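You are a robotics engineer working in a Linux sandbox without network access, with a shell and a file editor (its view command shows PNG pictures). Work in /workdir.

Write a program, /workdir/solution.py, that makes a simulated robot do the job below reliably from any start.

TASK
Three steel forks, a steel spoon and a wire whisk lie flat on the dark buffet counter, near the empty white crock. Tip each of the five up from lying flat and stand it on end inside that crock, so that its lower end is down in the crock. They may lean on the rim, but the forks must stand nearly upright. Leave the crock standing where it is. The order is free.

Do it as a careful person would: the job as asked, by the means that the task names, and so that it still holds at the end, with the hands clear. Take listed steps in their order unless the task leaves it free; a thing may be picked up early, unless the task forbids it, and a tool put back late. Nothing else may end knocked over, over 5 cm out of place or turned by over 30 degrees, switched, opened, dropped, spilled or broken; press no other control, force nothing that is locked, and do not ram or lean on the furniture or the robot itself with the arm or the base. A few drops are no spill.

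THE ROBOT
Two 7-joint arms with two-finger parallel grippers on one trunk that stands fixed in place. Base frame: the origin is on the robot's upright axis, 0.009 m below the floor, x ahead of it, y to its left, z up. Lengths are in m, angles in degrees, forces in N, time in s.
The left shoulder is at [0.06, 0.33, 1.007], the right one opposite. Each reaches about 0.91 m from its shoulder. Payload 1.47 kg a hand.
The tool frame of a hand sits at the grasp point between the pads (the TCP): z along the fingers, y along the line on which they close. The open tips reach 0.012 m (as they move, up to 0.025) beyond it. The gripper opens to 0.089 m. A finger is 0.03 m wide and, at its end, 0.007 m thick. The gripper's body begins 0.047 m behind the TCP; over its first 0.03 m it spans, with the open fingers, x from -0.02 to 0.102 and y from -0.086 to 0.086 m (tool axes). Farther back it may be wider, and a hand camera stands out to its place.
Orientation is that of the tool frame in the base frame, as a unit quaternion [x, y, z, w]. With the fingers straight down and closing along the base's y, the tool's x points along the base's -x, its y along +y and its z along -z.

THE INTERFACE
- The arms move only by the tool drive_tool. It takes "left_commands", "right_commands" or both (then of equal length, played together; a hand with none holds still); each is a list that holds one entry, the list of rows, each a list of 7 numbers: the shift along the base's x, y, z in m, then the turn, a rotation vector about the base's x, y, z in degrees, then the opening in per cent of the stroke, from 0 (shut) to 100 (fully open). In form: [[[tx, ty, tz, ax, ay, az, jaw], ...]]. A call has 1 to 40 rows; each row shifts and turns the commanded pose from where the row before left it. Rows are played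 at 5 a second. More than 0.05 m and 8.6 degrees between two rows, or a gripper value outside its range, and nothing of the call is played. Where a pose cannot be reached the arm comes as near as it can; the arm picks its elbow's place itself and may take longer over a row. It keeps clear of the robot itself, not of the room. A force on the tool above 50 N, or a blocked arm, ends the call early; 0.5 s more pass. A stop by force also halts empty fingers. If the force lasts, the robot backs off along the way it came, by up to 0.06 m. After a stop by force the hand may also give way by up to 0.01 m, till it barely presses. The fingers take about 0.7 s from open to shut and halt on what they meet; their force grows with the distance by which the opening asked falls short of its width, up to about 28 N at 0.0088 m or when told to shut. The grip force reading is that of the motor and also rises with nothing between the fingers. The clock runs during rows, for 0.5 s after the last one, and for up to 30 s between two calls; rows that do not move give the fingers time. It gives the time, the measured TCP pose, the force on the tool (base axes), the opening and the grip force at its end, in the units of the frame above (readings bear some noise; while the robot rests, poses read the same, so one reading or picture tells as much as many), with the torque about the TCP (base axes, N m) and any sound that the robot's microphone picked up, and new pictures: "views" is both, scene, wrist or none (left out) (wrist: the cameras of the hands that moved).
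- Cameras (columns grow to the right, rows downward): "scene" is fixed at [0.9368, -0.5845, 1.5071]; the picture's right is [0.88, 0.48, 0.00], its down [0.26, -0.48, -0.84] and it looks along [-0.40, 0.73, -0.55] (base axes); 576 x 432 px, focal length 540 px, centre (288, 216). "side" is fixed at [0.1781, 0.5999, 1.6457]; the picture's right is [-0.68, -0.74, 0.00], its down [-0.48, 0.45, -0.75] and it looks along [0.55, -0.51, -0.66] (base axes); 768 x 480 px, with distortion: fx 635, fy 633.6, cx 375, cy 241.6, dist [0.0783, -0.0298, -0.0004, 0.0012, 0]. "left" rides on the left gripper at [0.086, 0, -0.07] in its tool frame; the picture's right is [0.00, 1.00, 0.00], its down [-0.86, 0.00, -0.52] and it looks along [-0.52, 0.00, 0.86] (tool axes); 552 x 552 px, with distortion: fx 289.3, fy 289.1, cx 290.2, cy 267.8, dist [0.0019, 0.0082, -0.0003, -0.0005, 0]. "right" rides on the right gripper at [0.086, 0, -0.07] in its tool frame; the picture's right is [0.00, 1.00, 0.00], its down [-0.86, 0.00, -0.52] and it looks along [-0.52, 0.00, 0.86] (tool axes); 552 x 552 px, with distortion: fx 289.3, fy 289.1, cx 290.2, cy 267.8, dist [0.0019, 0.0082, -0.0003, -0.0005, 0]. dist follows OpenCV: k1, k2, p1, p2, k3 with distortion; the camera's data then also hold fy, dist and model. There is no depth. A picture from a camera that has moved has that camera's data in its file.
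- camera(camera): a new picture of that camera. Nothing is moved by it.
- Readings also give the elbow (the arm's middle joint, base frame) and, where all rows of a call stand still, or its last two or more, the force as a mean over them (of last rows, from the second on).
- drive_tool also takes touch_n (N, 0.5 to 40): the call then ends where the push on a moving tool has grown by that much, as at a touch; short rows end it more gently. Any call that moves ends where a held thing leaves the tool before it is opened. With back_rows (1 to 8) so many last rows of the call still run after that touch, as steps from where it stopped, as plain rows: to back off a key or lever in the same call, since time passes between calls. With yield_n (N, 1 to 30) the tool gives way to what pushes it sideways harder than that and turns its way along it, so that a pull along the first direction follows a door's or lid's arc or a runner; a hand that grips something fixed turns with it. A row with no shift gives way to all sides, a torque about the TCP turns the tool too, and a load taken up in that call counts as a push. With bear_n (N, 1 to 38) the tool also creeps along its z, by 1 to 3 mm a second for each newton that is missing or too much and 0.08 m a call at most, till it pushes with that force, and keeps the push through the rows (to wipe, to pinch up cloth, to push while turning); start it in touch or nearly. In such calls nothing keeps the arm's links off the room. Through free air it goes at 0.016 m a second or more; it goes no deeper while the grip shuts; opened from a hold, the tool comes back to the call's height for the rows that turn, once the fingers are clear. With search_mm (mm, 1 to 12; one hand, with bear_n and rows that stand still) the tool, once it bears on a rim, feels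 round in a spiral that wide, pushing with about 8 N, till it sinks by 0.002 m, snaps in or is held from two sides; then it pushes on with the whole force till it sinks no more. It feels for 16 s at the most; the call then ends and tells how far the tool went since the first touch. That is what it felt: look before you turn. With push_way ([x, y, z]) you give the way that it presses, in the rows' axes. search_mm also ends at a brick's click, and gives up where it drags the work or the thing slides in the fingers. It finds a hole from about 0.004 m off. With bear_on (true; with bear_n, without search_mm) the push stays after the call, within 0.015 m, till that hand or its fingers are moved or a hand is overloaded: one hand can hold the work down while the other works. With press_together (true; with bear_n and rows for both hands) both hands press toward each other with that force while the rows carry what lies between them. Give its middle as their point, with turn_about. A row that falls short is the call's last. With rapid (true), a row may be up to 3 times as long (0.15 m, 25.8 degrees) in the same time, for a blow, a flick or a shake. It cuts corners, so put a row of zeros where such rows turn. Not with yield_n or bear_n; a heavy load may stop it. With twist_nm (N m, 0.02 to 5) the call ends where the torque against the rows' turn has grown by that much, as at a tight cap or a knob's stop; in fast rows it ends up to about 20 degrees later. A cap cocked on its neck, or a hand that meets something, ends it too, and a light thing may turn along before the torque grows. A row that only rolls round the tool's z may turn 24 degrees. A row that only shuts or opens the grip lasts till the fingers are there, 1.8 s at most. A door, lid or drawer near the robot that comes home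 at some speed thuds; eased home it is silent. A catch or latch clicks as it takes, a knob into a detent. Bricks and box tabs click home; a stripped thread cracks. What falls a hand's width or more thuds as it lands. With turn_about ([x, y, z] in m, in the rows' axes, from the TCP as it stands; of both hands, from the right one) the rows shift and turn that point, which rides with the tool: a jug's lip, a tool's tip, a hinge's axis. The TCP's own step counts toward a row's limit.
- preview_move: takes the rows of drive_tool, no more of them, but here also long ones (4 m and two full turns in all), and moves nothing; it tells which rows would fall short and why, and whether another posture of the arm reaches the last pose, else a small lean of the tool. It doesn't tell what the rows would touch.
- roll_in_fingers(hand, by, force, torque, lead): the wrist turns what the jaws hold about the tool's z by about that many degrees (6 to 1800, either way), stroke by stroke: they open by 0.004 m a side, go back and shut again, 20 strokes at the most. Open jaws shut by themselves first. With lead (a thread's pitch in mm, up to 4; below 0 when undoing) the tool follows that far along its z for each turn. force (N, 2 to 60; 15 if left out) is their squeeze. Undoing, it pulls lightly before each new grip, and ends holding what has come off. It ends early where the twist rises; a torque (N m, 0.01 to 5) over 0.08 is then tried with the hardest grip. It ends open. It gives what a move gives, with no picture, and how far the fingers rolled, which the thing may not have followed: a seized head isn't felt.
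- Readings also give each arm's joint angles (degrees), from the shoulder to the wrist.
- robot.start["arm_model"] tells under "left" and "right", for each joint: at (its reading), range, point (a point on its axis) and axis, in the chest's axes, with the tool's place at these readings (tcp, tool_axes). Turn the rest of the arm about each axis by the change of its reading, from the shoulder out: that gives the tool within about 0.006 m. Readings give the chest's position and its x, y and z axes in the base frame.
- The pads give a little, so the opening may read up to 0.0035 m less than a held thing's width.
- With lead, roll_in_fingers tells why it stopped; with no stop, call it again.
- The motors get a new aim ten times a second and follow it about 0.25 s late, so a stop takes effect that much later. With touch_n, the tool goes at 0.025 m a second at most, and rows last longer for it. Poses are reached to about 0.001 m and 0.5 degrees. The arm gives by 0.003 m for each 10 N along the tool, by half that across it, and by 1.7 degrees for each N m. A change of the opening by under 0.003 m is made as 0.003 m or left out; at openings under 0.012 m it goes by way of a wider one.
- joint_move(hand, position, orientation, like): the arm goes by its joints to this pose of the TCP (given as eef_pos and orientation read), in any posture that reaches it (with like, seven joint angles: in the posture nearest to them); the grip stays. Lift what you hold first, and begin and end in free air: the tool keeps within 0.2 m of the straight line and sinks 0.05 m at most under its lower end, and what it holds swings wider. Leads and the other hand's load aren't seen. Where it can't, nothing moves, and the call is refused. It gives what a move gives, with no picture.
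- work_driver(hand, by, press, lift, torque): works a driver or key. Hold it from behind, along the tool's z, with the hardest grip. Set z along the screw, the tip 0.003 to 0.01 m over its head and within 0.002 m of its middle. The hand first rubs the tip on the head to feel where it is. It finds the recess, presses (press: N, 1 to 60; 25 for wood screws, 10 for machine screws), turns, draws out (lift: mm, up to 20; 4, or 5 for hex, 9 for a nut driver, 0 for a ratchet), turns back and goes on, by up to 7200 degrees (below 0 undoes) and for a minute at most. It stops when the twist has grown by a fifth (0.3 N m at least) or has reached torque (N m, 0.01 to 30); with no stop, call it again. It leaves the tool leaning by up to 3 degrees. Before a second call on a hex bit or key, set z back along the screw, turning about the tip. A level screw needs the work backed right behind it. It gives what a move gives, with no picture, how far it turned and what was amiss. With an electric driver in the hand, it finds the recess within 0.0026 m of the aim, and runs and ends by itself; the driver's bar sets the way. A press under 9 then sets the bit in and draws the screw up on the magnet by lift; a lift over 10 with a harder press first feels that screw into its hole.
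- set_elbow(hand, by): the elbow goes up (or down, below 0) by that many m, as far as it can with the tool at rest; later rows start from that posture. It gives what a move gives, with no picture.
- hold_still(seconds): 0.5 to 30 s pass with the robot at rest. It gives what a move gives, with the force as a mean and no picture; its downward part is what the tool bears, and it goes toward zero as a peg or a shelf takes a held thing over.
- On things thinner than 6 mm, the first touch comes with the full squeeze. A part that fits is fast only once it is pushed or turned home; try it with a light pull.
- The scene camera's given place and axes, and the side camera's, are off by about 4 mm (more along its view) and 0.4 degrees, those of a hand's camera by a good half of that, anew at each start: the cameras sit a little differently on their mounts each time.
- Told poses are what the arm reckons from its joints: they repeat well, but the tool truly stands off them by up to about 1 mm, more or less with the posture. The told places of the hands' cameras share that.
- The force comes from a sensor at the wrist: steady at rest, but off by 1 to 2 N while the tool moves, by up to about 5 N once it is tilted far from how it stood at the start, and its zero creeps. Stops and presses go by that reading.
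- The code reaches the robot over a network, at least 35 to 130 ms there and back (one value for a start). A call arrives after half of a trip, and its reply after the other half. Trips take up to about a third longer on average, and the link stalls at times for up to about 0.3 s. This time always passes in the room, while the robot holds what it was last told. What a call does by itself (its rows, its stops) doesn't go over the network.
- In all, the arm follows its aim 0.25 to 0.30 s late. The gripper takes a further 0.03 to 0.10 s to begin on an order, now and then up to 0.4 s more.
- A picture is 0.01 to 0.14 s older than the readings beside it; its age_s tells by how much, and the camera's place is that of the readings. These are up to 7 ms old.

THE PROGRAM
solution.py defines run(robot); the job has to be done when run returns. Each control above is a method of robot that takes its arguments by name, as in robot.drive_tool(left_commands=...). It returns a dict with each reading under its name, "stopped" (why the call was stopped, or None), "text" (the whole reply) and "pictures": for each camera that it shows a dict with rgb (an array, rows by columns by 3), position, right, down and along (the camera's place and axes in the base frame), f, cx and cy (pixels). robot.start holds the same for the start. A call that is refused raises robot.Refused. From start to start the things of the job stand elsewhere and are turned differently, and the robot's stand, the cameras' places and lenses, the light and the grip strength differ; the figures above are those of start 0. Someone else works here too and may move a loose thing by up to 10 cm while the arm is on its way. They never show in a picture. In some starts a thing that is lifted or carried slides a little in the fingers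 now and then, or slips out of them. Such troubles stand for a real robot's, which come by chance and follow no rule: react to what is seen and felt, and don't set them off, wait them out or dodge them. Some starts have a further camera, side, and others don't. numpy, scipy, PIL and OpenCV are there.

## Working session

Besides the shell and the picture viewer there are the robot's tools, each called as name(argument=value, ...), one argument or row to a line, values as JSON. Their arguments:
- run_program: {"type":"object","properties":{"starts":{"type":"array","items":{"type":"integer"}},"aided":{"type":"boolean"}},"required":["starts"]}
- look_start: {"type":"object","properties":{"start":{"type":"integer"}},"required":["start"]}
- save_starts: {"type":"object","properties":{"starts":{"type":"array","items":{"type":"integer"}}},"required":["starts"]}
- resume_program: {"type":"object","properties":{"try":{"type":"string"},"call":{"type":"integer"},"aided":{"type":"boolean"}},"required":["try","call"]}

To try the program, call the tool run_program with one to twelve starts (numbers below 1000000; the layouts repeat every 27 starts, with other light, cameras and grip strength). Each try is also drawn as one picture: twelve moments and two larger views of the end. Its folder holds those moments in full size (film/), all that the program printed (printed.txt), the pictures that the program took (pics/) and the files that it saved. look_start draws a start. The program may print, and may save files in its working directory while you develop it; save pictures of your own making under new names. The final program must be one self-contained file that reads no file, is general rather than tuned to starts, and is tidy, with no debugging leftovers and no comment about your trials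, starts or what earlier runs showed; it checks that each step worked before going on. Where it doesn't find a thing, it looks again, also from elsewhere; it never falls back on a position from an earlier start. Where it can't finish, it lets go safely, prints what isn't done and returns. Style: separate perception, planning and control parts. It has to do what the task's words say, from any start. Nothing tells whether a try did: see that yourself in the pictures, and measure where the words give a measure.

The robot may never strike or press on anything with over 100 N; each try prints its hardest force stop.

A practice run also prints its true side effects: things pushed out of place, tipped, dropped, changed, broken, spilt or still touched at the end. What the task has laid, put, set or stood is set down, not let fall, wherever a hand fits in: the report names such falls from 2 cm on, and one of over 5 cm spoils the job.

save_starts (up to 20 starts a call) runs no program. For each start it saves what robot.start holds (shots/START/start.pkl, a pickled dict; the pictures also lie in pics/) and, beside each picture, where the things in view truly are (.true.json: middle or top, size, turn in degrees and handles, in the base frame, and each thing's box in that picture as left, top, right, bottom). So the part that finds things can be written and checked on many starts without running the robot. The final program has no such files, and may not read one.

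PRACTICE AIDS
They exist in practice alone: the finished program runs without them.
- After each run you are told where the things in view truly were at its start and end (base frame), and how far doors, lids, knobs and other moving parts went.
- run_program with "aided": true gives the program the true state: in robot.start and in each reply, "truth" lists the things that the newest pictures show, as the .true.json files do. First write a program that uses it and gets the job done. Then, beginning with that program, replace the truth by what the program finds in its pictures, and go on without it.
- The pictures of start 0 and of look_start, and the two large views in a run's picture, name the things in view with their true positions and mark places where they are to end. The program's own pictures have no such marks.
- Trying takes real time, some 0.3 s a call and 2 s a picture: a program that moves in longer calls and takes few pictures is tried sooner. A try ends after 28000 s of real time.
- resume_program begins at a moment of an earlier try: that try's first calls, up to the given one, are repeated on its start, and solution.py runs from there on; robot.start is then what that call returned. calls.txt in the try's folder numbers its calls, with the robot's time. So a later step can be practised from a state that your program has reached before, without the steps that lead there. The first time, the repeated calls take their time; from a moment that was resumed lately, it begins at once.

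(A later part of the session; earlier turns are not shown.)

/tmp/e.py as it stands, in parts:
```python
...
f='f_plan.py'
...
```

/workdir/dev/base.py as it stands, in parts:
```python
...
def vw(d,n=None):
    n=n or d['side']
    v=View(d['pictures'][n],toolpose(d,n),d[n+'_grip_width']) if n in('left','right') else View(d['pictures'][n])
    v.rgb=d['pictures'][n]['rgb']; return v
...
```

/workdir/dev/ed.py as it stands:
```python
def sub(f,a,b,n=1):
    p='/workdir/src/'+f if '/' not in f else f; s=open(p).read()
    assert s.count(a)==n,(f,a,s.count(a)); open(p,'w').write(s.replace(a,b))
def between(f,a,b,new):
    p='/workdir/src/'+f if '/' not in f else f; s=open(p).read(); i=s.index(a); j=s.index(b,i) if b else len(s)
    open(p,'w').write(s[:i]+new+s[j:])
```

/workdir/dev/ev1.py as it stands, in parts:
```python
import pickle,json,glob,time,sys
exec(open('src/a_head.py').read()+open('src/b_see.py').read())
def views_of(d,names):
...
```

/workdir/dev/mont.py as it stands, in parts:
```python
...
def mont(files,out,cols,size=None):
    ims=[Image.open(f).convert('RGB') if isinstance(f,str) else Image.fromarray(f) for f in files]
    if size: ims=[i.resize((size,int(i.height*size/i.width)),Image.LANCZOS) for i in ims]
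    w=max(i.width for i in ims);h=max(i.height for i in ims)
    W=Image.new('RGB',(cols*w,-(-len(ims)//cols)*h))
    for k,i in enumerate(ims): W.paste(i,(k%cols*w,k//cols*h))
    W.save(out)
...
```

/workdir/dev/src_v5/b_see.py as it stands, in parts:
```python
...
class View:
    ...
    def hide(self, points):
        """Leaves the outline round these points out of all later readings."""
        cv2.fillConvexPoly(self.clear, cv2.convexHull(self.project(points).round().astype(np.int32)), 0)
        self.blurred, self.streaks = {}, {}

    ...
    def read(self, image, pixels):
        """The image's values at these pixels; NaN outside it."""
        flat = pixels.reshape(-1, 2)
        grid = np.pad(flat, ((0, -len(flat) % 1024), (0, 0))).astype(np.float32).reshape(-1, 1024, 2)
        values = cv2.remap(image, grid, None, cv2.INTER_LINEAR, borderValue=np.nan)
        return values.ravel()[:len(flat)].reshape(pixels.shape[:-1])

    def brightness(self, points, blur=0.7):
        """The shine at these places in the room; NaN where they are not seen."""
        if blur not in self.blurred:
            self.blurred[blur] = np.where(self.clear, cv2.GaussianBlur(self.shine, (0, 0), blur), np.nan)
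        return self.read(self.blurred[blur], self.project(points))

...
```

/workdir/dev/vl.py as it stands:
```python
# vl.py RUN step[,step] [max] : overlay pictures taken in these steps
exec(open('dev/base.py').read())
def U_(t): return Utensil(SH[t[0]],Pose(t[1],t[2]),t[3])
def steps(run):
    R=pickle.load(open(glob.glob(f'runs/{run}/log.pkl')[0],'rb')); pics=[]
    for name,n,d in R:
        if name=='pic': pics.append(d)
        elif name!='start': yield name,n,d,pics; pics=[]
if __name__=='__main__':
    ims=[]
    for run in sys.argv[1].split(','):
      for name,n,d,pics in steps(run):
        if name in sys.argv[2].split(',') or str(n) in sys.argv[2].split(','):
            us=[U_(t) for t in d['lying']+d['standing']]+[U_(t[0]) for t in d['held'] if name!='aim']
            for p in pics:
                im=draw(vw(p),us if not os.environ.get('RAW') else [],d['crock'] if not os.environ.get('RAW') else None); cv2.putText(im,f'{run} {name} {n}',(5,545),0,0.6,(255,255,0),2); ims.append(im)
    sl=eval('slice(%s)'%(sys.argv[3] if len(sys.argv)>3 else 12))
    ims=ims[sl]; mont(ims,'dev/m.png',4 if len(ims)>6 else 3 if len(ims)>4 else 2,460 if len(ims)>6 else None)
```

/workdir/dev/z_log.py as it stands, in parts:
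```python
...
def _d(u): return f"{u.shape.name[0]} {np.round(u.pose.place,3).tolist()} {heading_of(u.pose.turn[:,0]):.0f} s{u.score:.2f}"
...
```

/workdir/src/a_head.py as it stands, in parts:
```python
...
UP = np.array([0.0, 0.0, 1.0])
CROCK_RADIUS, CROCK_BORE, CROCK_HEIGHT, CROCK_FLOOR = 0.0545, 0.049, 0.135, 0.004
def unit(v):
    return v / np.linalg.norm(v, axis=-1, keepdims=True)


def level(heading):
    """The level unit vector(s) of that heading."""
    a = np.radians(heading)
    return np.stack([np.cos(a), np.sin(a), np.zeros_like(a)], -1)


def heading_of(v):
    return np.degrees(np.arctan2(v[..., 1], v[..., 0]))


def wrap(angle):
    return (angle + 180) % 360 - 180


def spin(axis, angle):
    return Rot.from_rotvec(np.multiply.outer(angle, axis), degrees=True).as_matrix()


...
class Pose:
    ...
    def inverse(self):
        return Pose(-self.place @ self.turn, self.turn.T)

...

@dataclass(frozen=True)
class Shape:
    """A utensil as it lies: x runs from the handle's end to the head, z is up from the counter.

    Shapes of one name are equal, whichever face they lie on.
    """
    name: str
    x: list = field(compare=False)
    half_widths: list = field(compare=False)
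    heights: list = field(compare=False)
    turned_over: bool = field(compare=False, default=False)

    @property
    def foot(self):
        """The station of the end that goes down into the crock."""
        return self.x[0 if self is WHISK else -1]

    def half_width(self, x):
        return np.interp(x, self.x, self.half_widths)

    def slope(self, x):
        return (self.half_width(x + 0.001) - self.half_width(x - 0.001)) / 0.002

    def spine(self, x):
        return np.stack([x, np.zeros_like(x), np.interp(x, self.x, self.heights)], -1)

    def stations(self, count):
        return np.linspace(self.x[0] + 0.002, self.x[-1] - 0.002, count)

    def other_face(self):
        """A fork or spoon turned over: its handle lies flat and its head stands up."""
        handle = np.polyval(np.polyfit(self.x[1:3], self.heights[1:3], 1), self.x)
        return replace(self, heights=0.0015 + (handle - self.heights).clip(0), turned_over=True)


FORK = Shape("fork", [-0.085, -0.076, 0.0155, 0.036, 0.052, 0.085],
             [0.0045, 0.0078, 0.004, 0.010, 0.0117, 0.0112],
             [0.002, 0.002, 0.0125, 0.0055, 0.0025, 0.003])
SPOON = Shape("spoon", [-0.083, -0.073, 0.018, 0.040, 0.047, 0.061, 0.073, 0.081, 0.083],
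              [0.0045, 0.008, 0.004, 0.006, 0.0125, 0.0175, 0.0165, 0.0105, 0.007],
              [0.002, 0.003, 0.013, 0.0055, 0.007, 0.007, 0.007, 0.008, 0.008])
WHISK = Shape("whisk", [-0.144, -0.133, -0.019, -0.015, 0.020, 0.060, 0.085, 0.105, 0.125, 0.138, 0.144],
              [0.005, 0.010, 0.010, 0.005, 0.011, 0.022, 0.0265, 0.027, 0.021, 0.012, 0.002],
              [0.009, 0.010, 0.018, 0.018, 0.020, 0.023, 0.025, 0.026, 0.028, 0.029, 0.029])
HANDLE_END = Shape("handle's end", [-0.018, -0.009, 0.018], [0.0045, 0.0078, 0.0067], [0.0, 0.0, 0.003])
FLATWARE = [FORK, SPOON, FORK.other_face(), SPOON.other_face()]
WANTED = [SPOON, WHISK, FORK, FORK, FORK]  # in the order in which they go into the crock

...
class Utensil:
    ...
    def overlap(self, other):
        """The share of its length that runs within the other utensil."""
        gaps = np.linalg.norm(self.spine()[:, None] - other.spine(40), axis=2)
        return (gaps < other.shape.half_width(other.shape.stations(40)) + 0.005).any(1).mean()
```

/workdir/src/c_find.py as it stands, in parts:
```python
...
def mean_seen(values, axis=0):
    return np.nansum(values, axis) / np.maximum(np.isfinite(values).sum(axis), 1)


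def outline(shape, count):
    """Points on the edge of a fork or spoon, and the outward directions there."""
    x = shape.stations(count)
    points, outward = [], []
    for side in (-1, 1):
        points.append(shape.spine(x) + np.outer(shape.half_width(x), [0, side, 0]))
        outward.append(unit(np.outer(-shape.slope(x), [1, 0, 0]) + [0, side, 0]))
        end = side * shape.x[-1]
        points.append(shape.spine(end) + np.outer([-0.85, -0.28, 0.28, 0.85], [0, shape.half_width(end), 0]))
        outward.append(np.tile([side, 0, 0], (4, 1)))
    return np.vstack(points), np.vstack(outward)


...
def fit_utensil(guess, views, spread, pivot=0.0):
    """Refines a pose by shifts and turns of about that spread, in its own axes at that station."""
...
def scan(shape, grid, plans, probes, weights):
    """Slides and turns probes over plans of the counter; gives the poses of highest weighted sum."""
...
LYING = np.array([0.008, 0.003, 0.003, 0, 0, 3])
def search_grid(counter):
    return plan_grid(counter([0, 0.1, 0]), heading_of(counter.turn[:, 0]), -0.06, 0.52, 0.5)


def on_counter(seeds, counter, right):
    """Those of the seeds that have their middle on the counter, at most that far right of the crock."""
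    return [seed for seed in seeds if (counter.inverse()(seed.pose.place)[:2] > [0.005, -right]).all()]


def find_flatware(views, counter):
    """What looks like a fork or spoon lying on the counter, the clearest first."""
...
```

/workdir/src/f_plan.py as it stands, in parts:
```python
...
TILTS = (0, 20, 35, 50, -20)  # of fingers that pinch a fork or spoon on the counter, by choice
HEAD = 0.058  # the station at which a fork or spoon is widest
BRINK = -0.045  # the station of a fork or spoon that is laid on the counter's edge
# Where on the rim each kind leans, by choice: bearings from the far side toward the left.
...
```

```bash
cd /workdir && grep -n -E '^#|^Look|  0      >' runs/039_start1032/printed.txt | cut -c1-230 | awk -F: '$1>=345 && $1<=580'
```

```text
345:      0      > sp [0.779, 0.239, 1.071] y-128 t90
347:      0      > sp [0.882, 0.274, 0.858] y-152 t171; wh [0.885, 0.375, 0.877] y51 t36
349:# DROP spoon foot [18. 10. 14.] lean 12 toward 42 [([29, 15, 1], 171)]
350:Looking again: dropped for practice
372:# survey crock [0.8114 0.13   0.8464] edge 0.233 -4 w [0.889, 0.375, 0.846] 52 s0.70 | f [0.622, 0.098, 0.846] -4 s0.83 | f [0.631, 0.217, 0.846] -5 s0.79 | f [0.624, 0.162, 0.846] -15 s0.67 | f [0.878, 0.273, 0.846] -155 s0.6
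382:Looking again: the fingers missed the whisk
396:# survey crock [0.8114 0.13   0.8464] edge 0.233 -4 w [0.894, 0.379, 0.846] 52 s0.67 | f [0.624, 0.162, 0.846] -15 s0.82 | f [0.622, 0.098, 0.846] -4 s0.79 | f [0.631, 0.217, 0.846] -4 s0.78 | s [0.875, 0.27, 0.846] -155 s0.62
400:      0      > cu [0.811, 0.129, 0.913] y76 t0
403:Looking again: the spoon is no longer where it was
427:# survey crock [0.8114 0.13   0.8464] edge 0.233 -4 w [0.89, 0.376, 0.846] 52 s0.71 | f [0.623, 0.098, 0.846] -4 s0.84 | f [0.63, 0.217, 0.846] -5 s0.79 | f [0.624, 0.162, 0.846] -15 s0.71
437:Looking again: the fingers missed the whisk
461:# survey crock [0.8114 0.13   0.8464] edge 0.233 -4 w [0.891, 0.375, 0.846] 52 s0.69 | f [0.623, 0.098, 0.846] -4 s0.83 | f [0.631, 0.217, 0.846] -5 s0.79 | f [0.624, 0.162, 0.846] -15 s0.67 | f [0.878, 0.273, 0.846] -156 s0.6
469:      0      > wh [0.887, 0.374, 0.878] y53 t32
471:      0      > wh [0.886, 0.374, 0.881] y53 t32
473:      0      > wh [0.887, 0.374, 0.908] y53 t32
474:# pick w [0.889, 0.371, 0.846] 54 s0.69 aim 0.88 st -0.050 w 0.0208 [ 2 -3  0] t32
476:      0      > wh [0.86, 0.371, 0.879] y43 t3
477:Looking again: stopped in row 6 (left hand): the held thing left the tool; the commanded pose is now the measured one
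490:# survey crock [0.8114 0.13   0.8464] edge 0.233 -4 w [0.866, 0.372, 0.846] 41 s0.61 | f [0.624, 0.162, 0.846] -15 s0.82 | f [0.631, 0.217, 0.846] -4 s0.78 | f [0.622, 0.098, 0.846] -4 s0.78 | s [0.876, 0.271, 0.846] -155 s0.6
498:      0      > sp [0.882, 0.277, 0.859] y-166 t172
501:      0      > sp [0.882, 0.277, 0.89] y-166 t172
502:# pick s [0.889, 0.278, 0.846] -150 s0.62 aim 0.67 st -0.002 w 0.0109 [ 9  3 -3] t172
504:      0      > sp [0.711, 0.337, 0.889] y-155 t172
506:      0      > sp [0.711, 0.338, 0.859] y-155 t172
508:      0      > sp [0.711, 0.34, 0.854] y-155 t174
517:      0      > sp [0.71, 0.339, 0.854] y-156 t175
519:      0      > sp [0.71, 0.339, 0.856] y-156 t175
521:      0      > sp [0.71, 0.339, 0.883] y-156 t175
522:# pick s [0.713, 0.34, 0.846] -155 s0.00 aim 0.64 st -0.002 w 0.0116 [3 1 0] t175
523:      0      > sp [0.711, 0.339, 0.884] y-156 t175
525:      0      > sp [0.637, 0.316, 0.884] y-4 t174
527:      0      > sp [0.638, 0.317, 0.855] y-4 t173
529:      0      > sp [0.638, 0.317, 0.854] y-4 t174
538:      0      > sp [0.638, 0.317, 0.857] y-4 t174
540:      0      > sp [0.638, 0.317, 0.885] y-4 t174
541:# pick s [0.637, 0.318, 0.846] -4 s0.00 aim 0.68 st -0.072 w 0.0165 [0 0 0] t174
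542:      0      > sp [0.638, 0.316, 0.885] y-4 t174
544:      0      > sp [0.758, 0.312, 0.953] y-110 t89
546:      0      > sp [0.811, 0.116, 1.077] y-32 t76
548:      0      > sp [0.811, 0.117, 1.078] y-32 t76
549:# inspect True crock [0. 0. 0] score 0.00 shift [ 0. -0. -0] turn [0. 0. 0] err [ 0 -2  0] t76
551:      0      > sp [0.824, 0.111, 0.946] y-44 t85
553:      0      > sp [0.824, 0.11, 0.933] y-45 t85
555:      0      > sp [0.824, 0.11, 0.934] y-45 t85
557:      0      > sp [0.828, 0.102, 0.934] y66 t91
559:      0      > sp [0.829, 0.102, 0.934] y66 t91
561:      0      > sp [0.826, 0.103, 0.934] y28 t90
563:      0      > sp [0.798, 0.13, 0.923] y-38 t62
570:Looking again: the spoon is not seen standing where it was set
```

```bash
cd /workdir && export OMP_NUM_THREADS=1 OPENBLAS_NUM_THREADS=1; RAW=1 python3 dev/vl.py 039_start1047 332 && cp dev/m.png dev/m1.png
```

```text
(no output)
```

View /workdir/dev/m1.png

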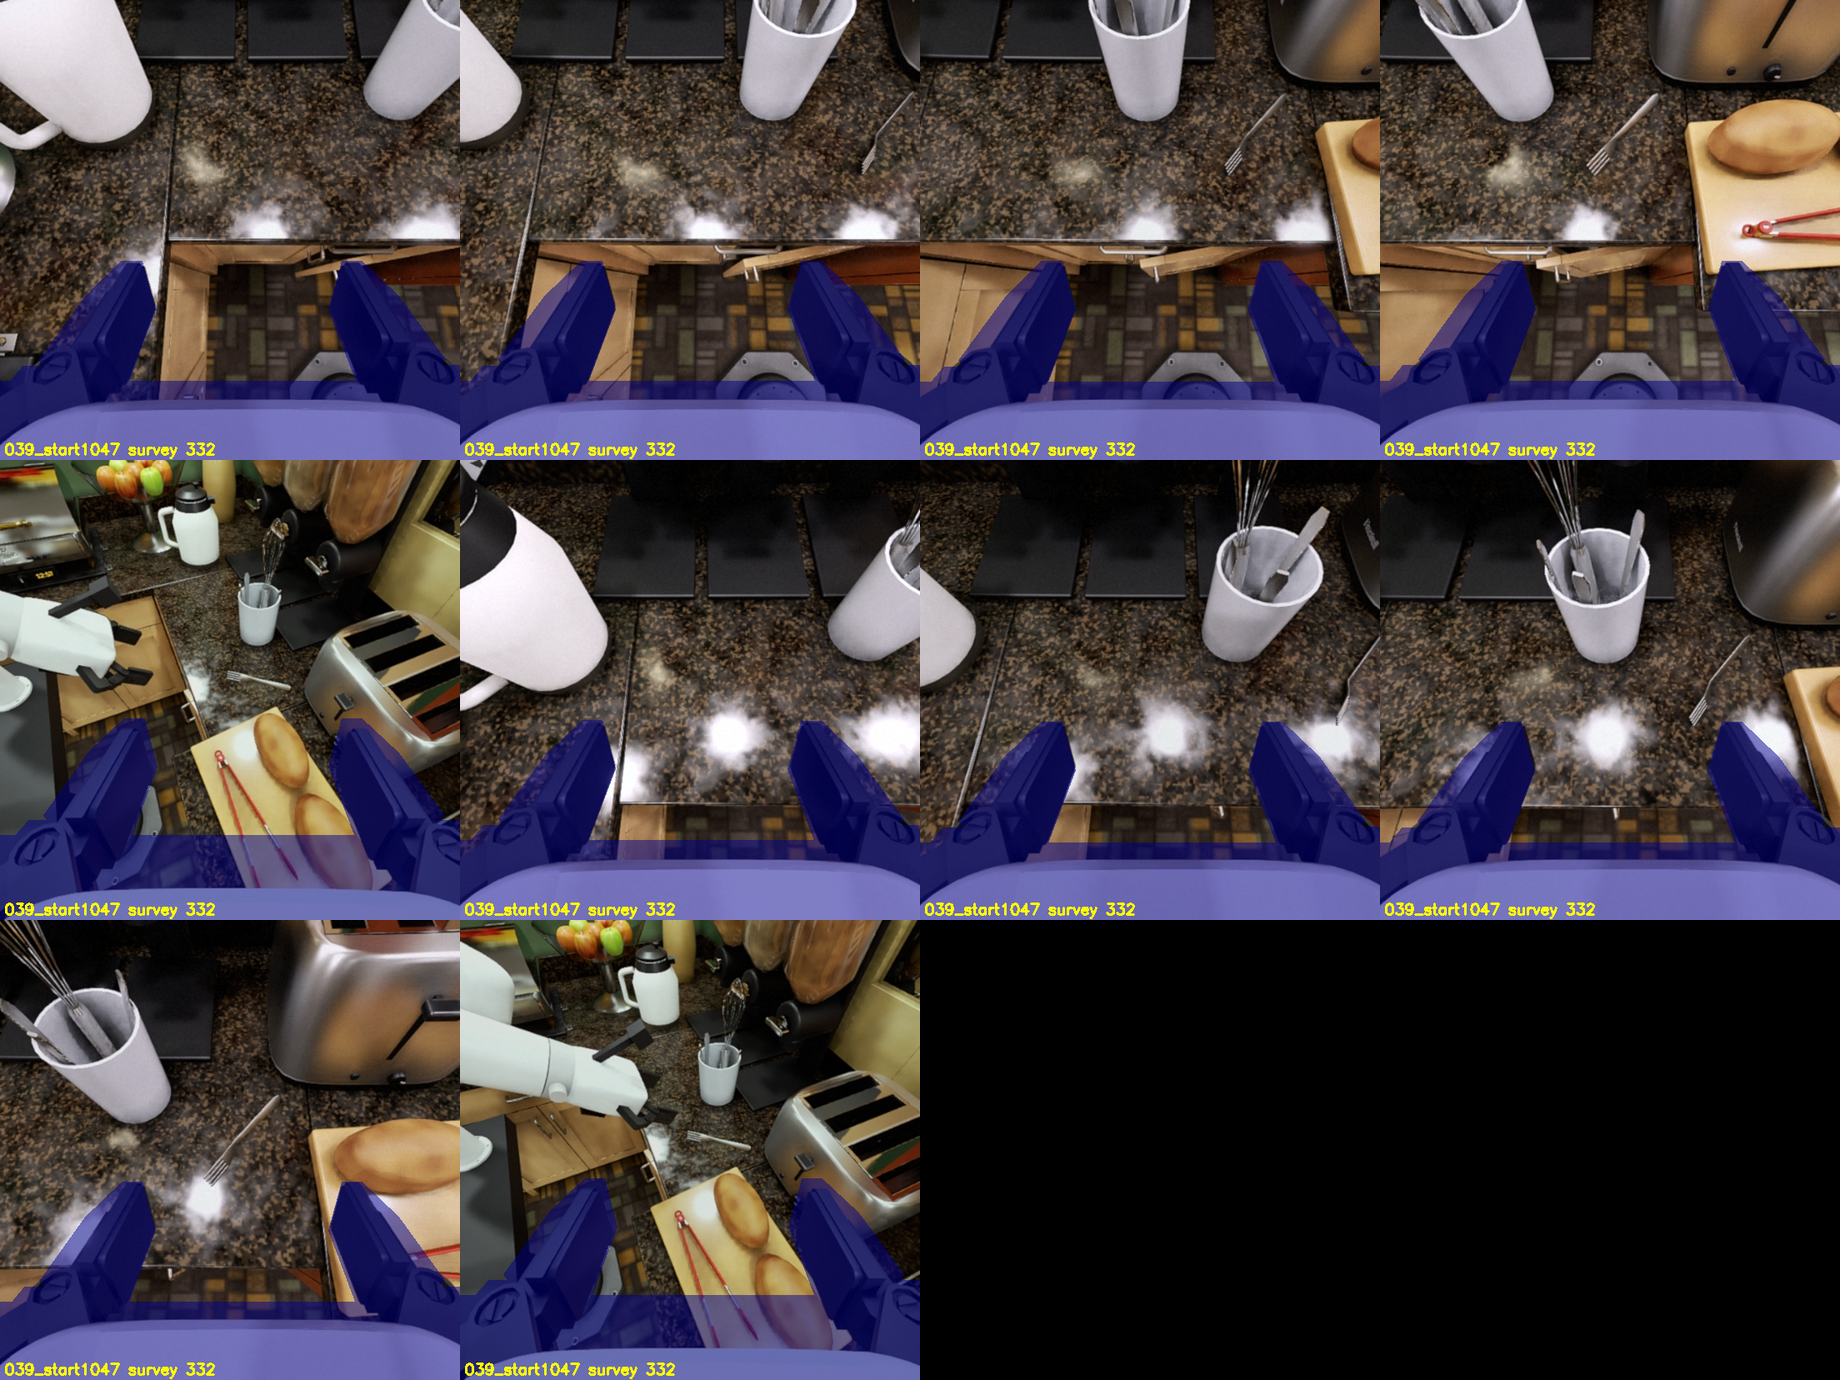

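```bash
cd /workdir && cp -r src dev/src_v6 && cat > /tmp/e1.py <<'E'
exec(open('/workdir/dev/ed.py').read())
between('a_head.py','@dataclass(frozen=True)\nclass Shape:','FORK = Shape(','''@dataclass(frozen=True)
class Shape:
    """A utensil as it lies: x runs from the handle's end to the head, z is up from the counter.

    Shapes of one name are equal, whichever face they lie on.
    """
    name: str
    x: list = field(compare=False)
    half_widths: list = field(compare=False)
    heights: list = field(compare=False)
    face: Pose = field(compare=False, default_factory=lambda: Pose(np.zeros(3), np.eye(3)))

    @property
    def foot(self):
        """The station of the end that goes down into the crock."""
        return self.x[0 if self is WHISK else -1]

    @property
    def turned_over(self):
        return self.face.turn[2, 2] < 0

    @property
    def on_edge(self):
        return abs(self.face.turn[2, 1]) > 0.3

    def half_width(self, x):
        return np.interp(x, self.x, self.half_widths)

    def slope(self, x):
        return (self.half_width(x + 0.001) - self.half_width(x - 0.001)) / 0.002

    def spine(self, x, side=0):
        """Points on its middle line at these stations, or on its right (-1) or left (1) edge."""
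        return self.face(np.stack([x, side * self.half_width(x), np.interp(x, self.x, self.heights)], -1))

    def stations(self, count):
        return np.linspace(self.x[0] + 0.002, self.x[-1] - 0.002, count)

    def faces(self):
        """The ways a fork or spoon can lie: as usual, turned over onto its handle, or on either edge."""
        yield self
        handle, neck = self.x[1:3]
        for third, side in (((handle, -1), 1), ((HEAD, 1), 1), ((HEAD, -1), -1)):
            a, b, c = self.spine(handle, side), self.spine(neck, side), self.spine(*third)
            normal = np.cross(b - a, c - a)
            turn = Rot.align_vectors([UP, [1, 0, 0]], [unit(-normal * normal[2]), [1, 0, 0]], [1e4, 1])[0].as_matrix()
            yield replace(self, face=Pose((0.0015 - turn[2] @ a) * UP, turn))


HEAD = 0.06  # the station at which a fork or spoon is widest
''')
sub('a_head.py','FLATWARE = [FORK, SPOON, FORK.other_face(), SPOON.other_face()]\n','FLATWARE = [*FORK.faces(), *SPOON.faces()]\n')
sub('f_plan.py','HEAD = 0.058  # the station at which a fork or spoon is widest\n','')
sub('c_find.py','''        points.append(shape.spine(x) + np.outer(shape.half_width(x), [0, side, 0]))
''','''        points.append(shape.spine(x, side))
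''')
sub('c_find.py','''        end = side * shape.x[-1]
        points.append(shape.spine(end) + np.outer([-0.85, -0.28, 0.28, 0.85], [0, shape.half_width(end), 0]))
''','''        points.append(shape.spine(np.full(4, side * shape.x[-1]), np.linspace(-0.85, 0.85, 4)))
''')
sub('c_find.py','return np.vstack(points), np.vstack(outward)','return np.vstack(points), np.vstack(outward) @ shape.face.turn.T')
E
cat dev/ed.py; python3 /tmp/e1.py; cat > dev/t11.py <<'E'
# candidates in logged surveys with truth
import sys
a=sys.argv[1:]; sys.argv=['x']
exec(open('dev/vl.py').read().split("if __name__")[0])
def tag(s): return s.name[0]+('E' if s.on_edge else 'O' if s.turned_over else 'N')
if a[0]=='f':
    for s in FLATWARE: print(tag(s),np.degrees(np.arccos(s.face.turn[2,2])).round(),np.round(1e3*s.spine(np.array(s.x))[:,1:]).T.tolist())
    sys.exit()
for spec in a:
  run,_,ns=spec.partition(':')
  for name,n,d,pics in steps(run):
    if name!='survey' or (ns and str(n) not in ns.split(',')): continue
    if len(pics) in (7,10) and n<50: pics=pics[-7:-2]
    for k in range(0,len(pics)-4,5):
        views=[vw(p) for p in pics[k:k+4]]; counter=Pose(*d['counter'])
        ring = d['crock'] + CROCK_RADIUS * level(np.arange(0, 360, 15))
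        for view in views: view.hide(np.vstack([ring + 0.03 * UP, ring + CROCK_HEIGHT * UP]))
        ALL=[]; _d=distinct
        def distinct(us):
            us=list(us); ALL[:]=us; return _d(us)
        t=time.time(); F=find_flatware(views,counter); t=time.time()-t; distinct=_d
        T=[t for t in d['truth'] or [] if t['name'] in('fork','spoon') and t['foot_top_z'][1]<d['crock'][2]+0.1]
        out=[]; hit=set()
        for u in F:
            m=[i for i,t_ in enumerate(T) if np.linalg.norm((t_['centre']-u.pose.place)[:2])<0.03]; hit|=set(m)
            alt={}
            for o in sorted(ALL,key=lambda o:-o.score):
                if o.overlap(u)>=0.35: alt.setdefault(tag(o.shape),o.score)
            if m and T[m[0]]['tilt']<5 and tag(u.shape)==T[m[0]]['name'][0]+'N': out.append('ok%.0f(%.0f)'%(100*u.score,100*(u.score-list(alt.values())[1]))); continue
            out.append((f"<{T[m[0]]['name'][0]}{T[m[0]]['tilt']} d{wrap(heading_of(u.pose.turn[:,0])-T[m[0]]['yaw']):.0f} "+' '.join(f'{k_}{100*v:.0f}' for k_,v in list(alt.items())[:4])+'>') if m else f"x{tag(u.shape)}{100*u.score:.0f}@{np.round(100*counter.inverse()(u.pose.place)[:2]).astype(int).tolist()}")
        print(run[-4:],n,k,f'{t:.0f}s',' '.join(out),*[f"MISS {t_['name'][0]}{t_['tilt']}" for i,t_ in enumerate(T) if i not in hit],flush=True)
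E
export OMP_NUM_THREADS=1 OPENBLAS_NUM_THREADS=1; python3 dev/t11.py f; (python3 dev/t11.py 039_start1047:178,332,377,399 039_start1035:302,362,381,399 > /tmp/a.txt &  python3 dev/t11.py 039_start1030:115,192,241,293,313 039_start1032:292,315,344,401 > /tmp/b.txt; wait); cat /tmp/a.txt /tmp/b.txt
```

```text
def sub(f,a,b,n=1):
    p='/workdir/src/'+f if '/' not in f else f; s=open(p).read()
    assert s.count(a)==n,(f,a,s.count(a)); open(p,'w').write(s.replace(a,b))
def between(f,a,b,new):
    p='/workdir/src/'+f if '/' not in f else f; s=open(p).read(); i=s.index(a); j=s.index(b,i) if b else len(s)
    open(p,'w').write(s[:i]+new+s[j:])
fN 0.0 [[0.0, 0.0, 0.0, 0.0, 0.0, 0.0], [2.0, 2.0, 12.0, 6.0, 2.0, 3.0]]
fO 173.0 [[0.0, 0.0, 0.0, 0.0, 0.0, 0.0], [0.0, 1.0, 1.0, 11.0, 16.0, 19.0]]
fE 122.0 [[2.0, 2.0, 11.0, 5.0, 2.0, 3.0], [8.0, 8.0, 5.0, 9.0, 11.0, 12.0]]
fE 122.0 [[-2.0, -2.0, -11.0, -5.0, -2.0, -3.0], [8.0, 8.0, 5.0, 9.0, 11.0, 12.0]]
sN 0.0 [[0.0, 0.0, 0.0, 0.0, 0.0, 0.0, 0.0, 0.0, 0.0], [2.0, 3.0, 13.0, 6.0, 7.0, 7.0, 7.0, 8.0, 8.0]]
sO 174.0 [[0.0, 0.0, 0.0, 0.0, 0.0, 0.0, 0.0, 0.0, 0.0], [1.0, 1.0, 1.0, 11.0, 11.0, 12.0, 13.0, 13.0, 14.0]]
sE 145.0 [[1.0, 2.0, 8.0, 3.0, 4.0, 4.0, 4.0, 5.0, 5.0], [6.0, 6.0, 4.0, 11.0, 11.0, 11.0, 12.0, 12.0, 12.0]]
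sE 145.0 [[-1.0, -2.0, -8.0, -3.0, -4.0, -4.0, -4.0, -5.0, -5.0], [6.0, 6.0, 4.0, 11.0, 11.0, 11.0, 12.0, 12.0, 12.0]]
1047 178 0 9s ok82(10) ok76(10) xfO43@[32, 16] xsN37@[10, 59] xfN24@[32, 47] xsN2@[44, 51] xsN0@[35, 59] MISS f125
1047 178 5 9s ok76(15) ok73(18) xsE35@[42, 59] xsN31@[43, 58] xsO29@[41, 60] xsN25@[18, 52] xfN23@[32, 48] xsO10@[27, 59] MISS f125
1047 332 0 9s xfO43@[32, 16] xfO40@[32, 36] xsN37@[10, 59] xfO36@[4, -28] xfE29@[4, -28] xfN24@[32, 47] xfO22@[9, 59] xsN2@[44, 52] xsN0@[36, 59] MISS f125
1047 332 5 9s xsN40@[4, -28] xsN38@[18, 56] xsE34@[42, 59] xfN29@[43, 57] xsO29@[41, 60] xsN26@[17, 52] xfN23@[31, 48] xsE18@[2, -27] xsO13@[41, 56] xsO10@[27, 59] MISS f125
1047 377 0 9s xsO44@[32, 16] xfO39@[32, 36] xfN37@[16, 54] xfE28@[11, 59] xfE25@[32, 36] xsN19@[38, 51] xsN0@[35, 59] xfO0@[43, 54] xsN0@[44, 51] MISS f125
1047 377 5 9s xfO44@[32, 16] xfN37@[19, 56] xfN33@[15, 53] xsN32@[8, 59] xsN26@[17, 52] xsE25@[6, 59] xfN23@[35, 51] xsN16@[28, 59] MISS f125
1047 399 0 9s xsO39@[32, 23] xsN38@[10, 59] xfO37@[4, -28] xfE29@[4, -28] xfN24@[32, 47] xfO23@[9, 60] xfN18@[19, 0] xsN17@[20, 1] xfN1@[44, 51] xfN0@[35, 59] MISS f125
1047 399 5 9s xfN42@[4, -28] xfN38@[18, 56] xsE35@[41, 59] xsE30@[2, -28] xfN30@[43, 57] xsN27@[17, 52] xfN23@[32, 48] xsO12@[41, 55] xfE11@[2, -27] xsO10@[27, 59] MISS f125
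1035 302 0 9s ok85(10) <f125 d0 fE77 fN71 sE63 sN60> xsO43@[33, 16] xsO37@[4, -28] xsE29@[4, -29] xfE23@[33, 16] xsE18@[4, -28] xfN18@[37, 51] xfN5@[44, 54] xsN0@[36, 59] xfE-5@[45, 52]
1035 362 0 9s <f125 d0 fE77 fN71 sE64 sN60> xsO43@[33, 17] xfO40@[4, -28] xsO38@[33, 35] xsE28@[4, -29] xsN20@[34, 49] xfE19@[33, 36] xsE18@[4, -28] xfN4@[44, 53] xsN0@[37, 59] xfE-4@[45, 52]
1035 381 0 9s <f125 d0 fE78 fN71 sE64 sN61> xsO44@[33, 16] xsO38@[33, 29] xfN36@[33, 46] xsN33@[4, -28] xsE28@[4, -28] xfN10@[26, 57] xsN0@[40, 59]
1035 399 0 9s <f125 d0 fE77 fN73 sE63 sN60> xsO44@[33, 16] xsO37@[33, 36] xfO34@[5, -28] xfE22@[33, 36] xfE22@[6, -28] xfN19@[37, 50] xsE7@[32, 16] xsN2@[45, 50] xsN0@[36, 59]
1030 115 0 9s ok87(11) ok83(16) ok79(7) xsN57@[9, 18] <s145 d0 sE53 fO46 sO46 sN43> xsO42@[32, 16] xfN29@[35, 50] xfE23@[32, 16]
1030 115 5 9s ok86(13) ok71(5) ok66(4) xfN64@[9, 18] xsE35@[41, 59] xfN28@[43, 58] xsN18@[41, 56] xsO10@[27, 60] xsE4@[27, 59] MISS s145
1030 192 0 9s ok83(6) ok82(17) ok68(3) <s176 d-7 sN62 sO61 sE60 fO57> xfE30@[40, 56] xfN24@[38, 51] xsN15@[29, 60] xfE15@[39, 58]
1030 241 0 9s ok89(14) ok79(6) ok71(4) <s176 d-7 sO59 sN58 fO57 sE55> xfO43@[32, 17] xfO35@[18, 5] xsN10@[30, 53] <s176 d176 sO59 sN58 fO57 sE55>
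1030 241 5 9s ok87(13) <f2 d-0 fO81 sO57 sE48 fE39> ok75(8) <f1 d0 sN64 fN64 fO60 sO57> <s176 d-2 sN61 fN60 sO55 sE54> xsN44@[10, -27] xfN33@[20, 6] xfE19@[18, 5] xsN9@[37, 59]
1030 293 0 9s ok82(11) ok81(12) <s174 d-9 sO71 sE70 sN64 fO62> xsN68@[19, 7] xsO44@[32, 16] xfO39@[32, 36] xsN33@[37, 51] xfE24@[32, 16] xsO17@[34, 49] <s174 d-4 fO62 sN60 fN58 fE54>
1030 313 0 9s ok89(14) ok78(11) <s174 d-8 sE74 sO71 sN62 fE62> xsN67@[19, 7] xfO42@[32, 17] xfN42@[31, 45] <s174 d174 sE74 sO71 sN62 fE62> xsE23@[30, 45] xsN11@[30, 53]
1032 292 0 9s ok88(12) ok82(13) ok75(10) xfN60@[27, 21] <s171 d-1 sN56 fN56 sE55 fO55> xsN21@[32, 49] xsO18@[22, 59] xsN15@[23, 59]
1032 292 5 9s ok83(9) ok79(10) ok66(3) <s171 d-3 fN64 sN61 fO60 sE59> xsN59@[27, 21] xfN12@[22, 59] xsN8@[37, 59]
1032 315 0 9s ok82(12) ok79(10) ok78(13) <s171 d-3 sN62 fN62 fO54 sE53> xfN61@[27, 21] xfN37@[33, 50] xfN12@[24, 57] xfE6@[28, 21]
1032 344 0 9s ok88(12) ok81(13) ok76(11) xsN57@[27, 21] <s171 d-2 sN57 sE56 fN56 fO55> xfN19@[37, 54] xsN3@[35, 59]
1032 344 5 9s ok83(9) ok78(14) ok59(2) <s171 d178 fO59 sN59 fN58 sE56> xfN32@[44, 60] xsE27@[43, 60] xfN22@[32, 51] <f2 d-5 fO40 sE29 fE19> xsN9@[26, 59] xsE9@[26, 60]
1032 401 0 9s ok82(11) ok78(12) ok78(10) xfN67@[24, 22] <s171 d-3 fN63 sN62 fO55 sO54> xfN37@[32, 49] xsN12@[24, 56]
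```

```bash
cd /workdir && cat dev/cr.py; export OMP_NUM_THREADS=1 OPENBLAS_NUM_THREADS=1; RAW=1 python3 dev/vl.py 039_start1032 401,406,421,436 && cp dev/m.png dev/m1.png
```

```text
# crop pictures of a run round a place: cr.py RUN x y z half calls...
import sys,pickle,numpy as np,cv2
sys.path.insert(0,'/workdir')
from solution import *
def crops(RUN,p,half,calls):
    R=pickle.load(open(f'/workdir/runs/{RUN}/log.pkl','rb')); out=[]
    for n,c,r in R:
        if n=='pic' and c in calls:
            pic=r['pictures'][r['side']]; v=View(pic); u=v.project(np.array(p)); h=half*pic['f']/np.linalg.norm(v.origin-p)
            M=np.array([[200/h,0,200-200/h*u[0]],[0,200/h,200-200/h*u[1]]]); im=cv2.warpAffine(pic['rgb'],M,(400,400),flags=cv2.INTER_CUBIC)
            cv2.putText(im,str(c),(5,20),0,0.6,(255,255,0),1); out.append(im)
    return np.hstack(out)
if __name__=='__main__':
    a=sys.argv; cv2.imwrite('/workdir/dev/m.png',crops(a[1],list(map(float,a[2:5])),float(a[5]),list(map(int,a[6:])))[...,::-1])
```

View /workdir/dev/m1.png

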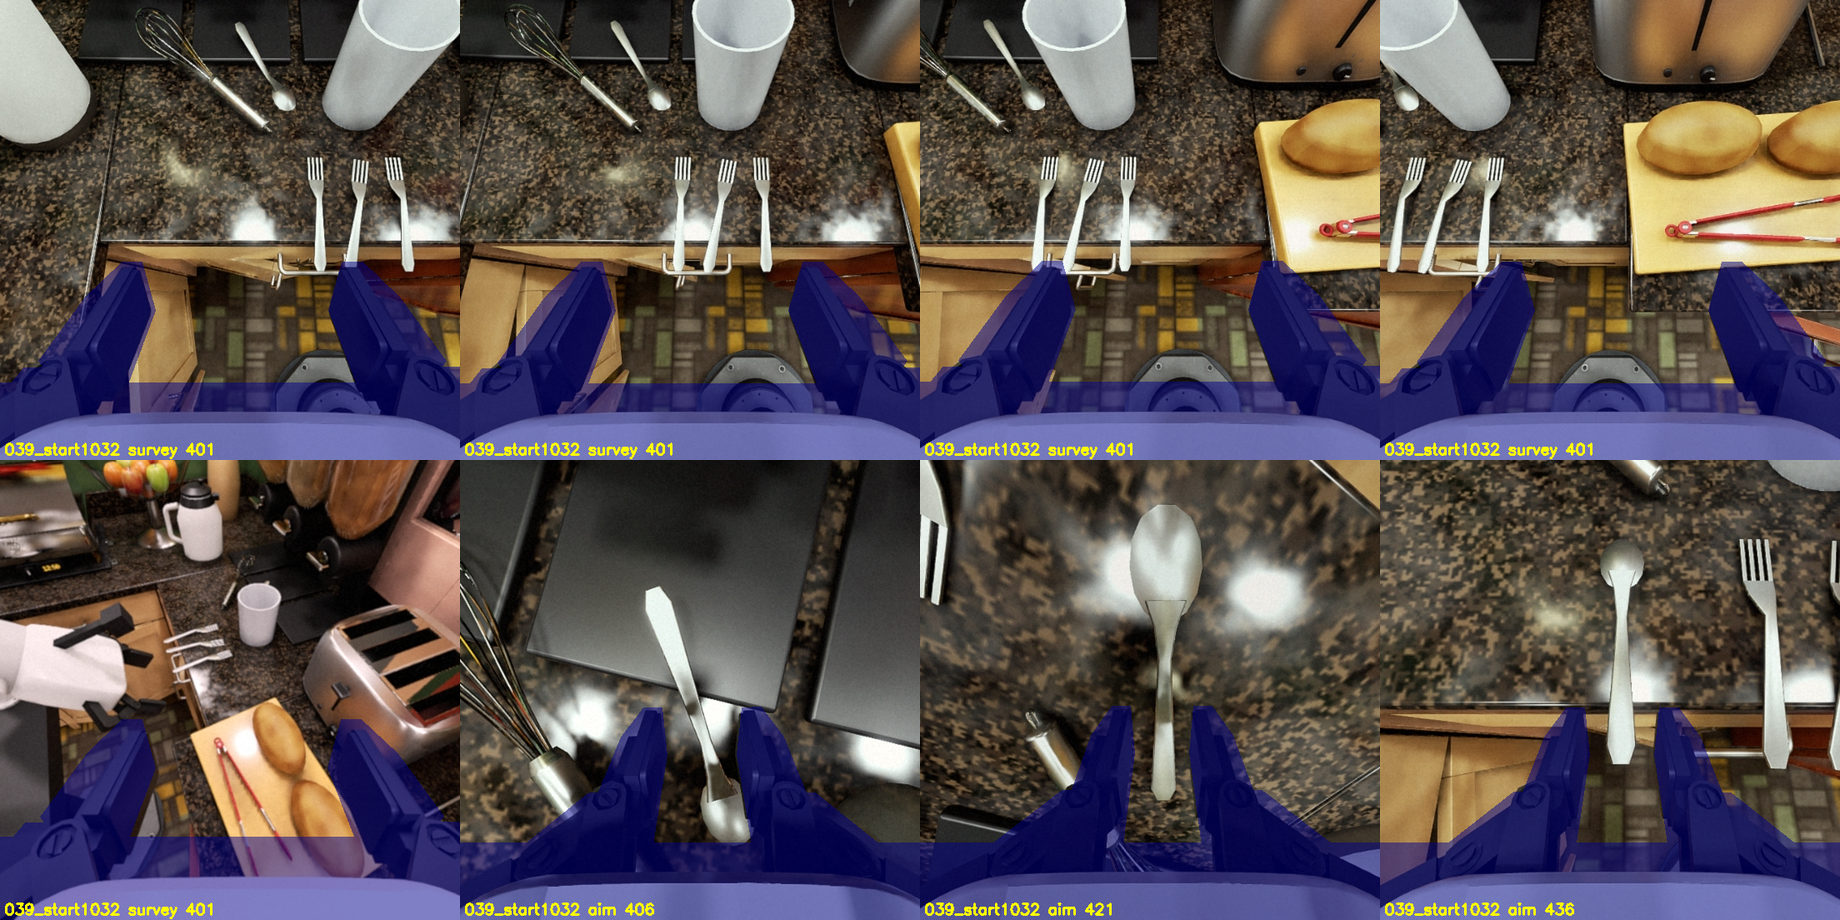

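```bash
cd /workdir && cat > dev/t12.py <<'E'
import sys
a=sys.argv[1:]; sys.argv=['x']
exec(open('dev/vl.py').read().split("if __name__")[0])
def tag(s): return s.name[0]+('E' if s.on_edge else 'O' if s.turned_over else 'N')
ims=[]
for spec in a:
  run,_,ns=spec.partition(':')
  for name,n,d,pics in steps(run):
    if name!='survey' or (ns and str(n) not in ns.split(',')): continue
    for k in range(0,len(pics)-4,5):
        views=[vw(p) for p in pics[k:k+5]]; counter=Pose(*d['counter'])
        ring = d['crock'] + CROCK_RADIUS * level(np.arange(0, 360, 15))
        for view in views: view.hide(np.vstack([ring + 0.03 * UP, ring + CROCK_HEIGHT * UP]))
        for t in d['truth']:
            if t['name'] in('fork','spoon') and 110<t['tilt']<160 and t['foot_top_z'][1]<d['crock'][2]+0.1:
                P=Pose(np.array([*t['centre'][:2],d['crock'][2]]),spin(UP,t['yaw']))
                fits=[fit_utensil(Utensil(s,P),views[:4],LYING*1.5) for s in FLATWARE]; b=max(fits,key=lambda u:u.score)
                print(run,n,k,' '.join(f'{tag(u.shape)}{100*u.score:.0f}' for u in fits),'per view',[round(float(fit_utensil(b,[v],LYING*0.5).score),2) for v in views])
                grid=search_grid(counter); B=np.array([v.brightness(grid+0.007*UP) for v in views[:4]])
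                points,outward=outline(FORK,30); sp=FORK.spine(FORK.stations(40))
                for pn,plan in (('min',np.fmin.reduce(B)),('mean',mean_seen(B.clip(0,0.45))),('med',np.nanmedian(B,0).clip(0,0.5))):
                    L=np.nan_to_num(np.log((plan+0.1)/0.3))
                    for qn,probes,w in (('outl',np.vstack([points-0.003*outward,points+0.005*outward]),np.repeat([1,-1],len(points))/len(points)),):
                        S=on_counter(scan(FORK,grid,[L],probes,lambda h:[w]),counter,0.32)
                        print('   ',pn,qn,[(i,round(float(s.score),2)) for i,s in enumerate(S) if s.overlap(b)>0.35],'7th %.2f'%S[min(6,len(S)-1)].score)
                    if k==0: ims.append(np.repeat((plan.clip(0,0.6)/0.6*255)[::-1,::-1,None],3,2).astype(np.uint8))
mont(ims[:9],'dev/m.png',3,None)
E
export OMP_NUM_THREADS=1 OPENBLAS_NUM_THREADS=1; python3 -W ignore dev/t12.py 039_start1047:332,377 039_start1030:115,162
```

```text
039_start1047 332 0 fN43 fO39 fE17 fE55 sN44 sO42 sE33 sE49 per view [0.0, 0.41, 0.57, 0.71, 0.66]
    min outl [(13, 0.35)] 7th 0.42
    mean outl [(14, 0.35)] 7th 0.39
    med outl [(3, 0.4)] 7th 0.38
039_start1047 332 5 fN28 fO32 fE16 fE41 sN33 sO34 sE32 sE38 per view [0.0, 0.24, 0.55, 0.43, 0.67]
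    min outl [(20, 0.33)] 7th 0.47
    mean outl [] 7th 0.39
    med outl [] 7th 0.37
039_start1047 377 0 fN40 fO38 fE16 fE53 sN42 sO41 sE36 sE48 per view [0.0, 0.31, 0.54, 0.67, 0.67]
    min outl [(14, 0.35)] 7th 0.43
    mean outl [(11, 0.35)] 7th 0.39
    med outl [(3, 0.4)] 7th 0.35
039_start1047 377 5 fN28 fO31 fE15 fE44 sN33 sO34 sE31 sE35 per view [0.0, 0.08, 0.5, 0.51, 0.68]
    min outl [(12, 0.35)] 7th 0.45
    mean outl [] 7th 0.39
    med outl [(18, 0.29)] 7th 0.39
039_start1030 115 0 fN29 fO51 fE32 fE14 sN43 sO51 sE47 sE57 per view [0.29, 0.57, 0.61, 0.56, 0.21]
    min outl [(5, 0.52)] 7th 0.52
    mean outl [(11, 0.4)] 7th 0.48
    med outl [(6, 0.44)] 7th 0.44
039_start1030 115 5 fN38 fO43 fE30 fE27 sN42 sO44 sE41 sE57 per view [0.16, 0.66, 0.52, 0.49, 0.21]
    min outl [(10, 0.46)] 7th 0.59
    mean outl [] 7th 0.43
    med outl [(14, 0.35)] 7th 0.40
039_start1030 162 0 fN31 fO52 fE31 fE14 sN44 sO50 sE45 sE58 per view [0.56, 0.57, 0.61, 0.53, 0.2]
    min outl [(7, 0.53)] 7th 0.54
    mean outl [(12, 0.4)] 7th 0.47
    med outl [(6, 0.42)] 7th 0.42
039_start1030 162 5 fN36 fO43 fE28 fE30 sN40 sO41 sE40 sE53 per view [0.02, 0.62, 0.44, 0.52, 0.21]
    min outl [(12, 0.43)] 7th 0.55
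    mean outl [] 7th 0.45
    med outl [(11, 0.35)] 7th 0.46
```

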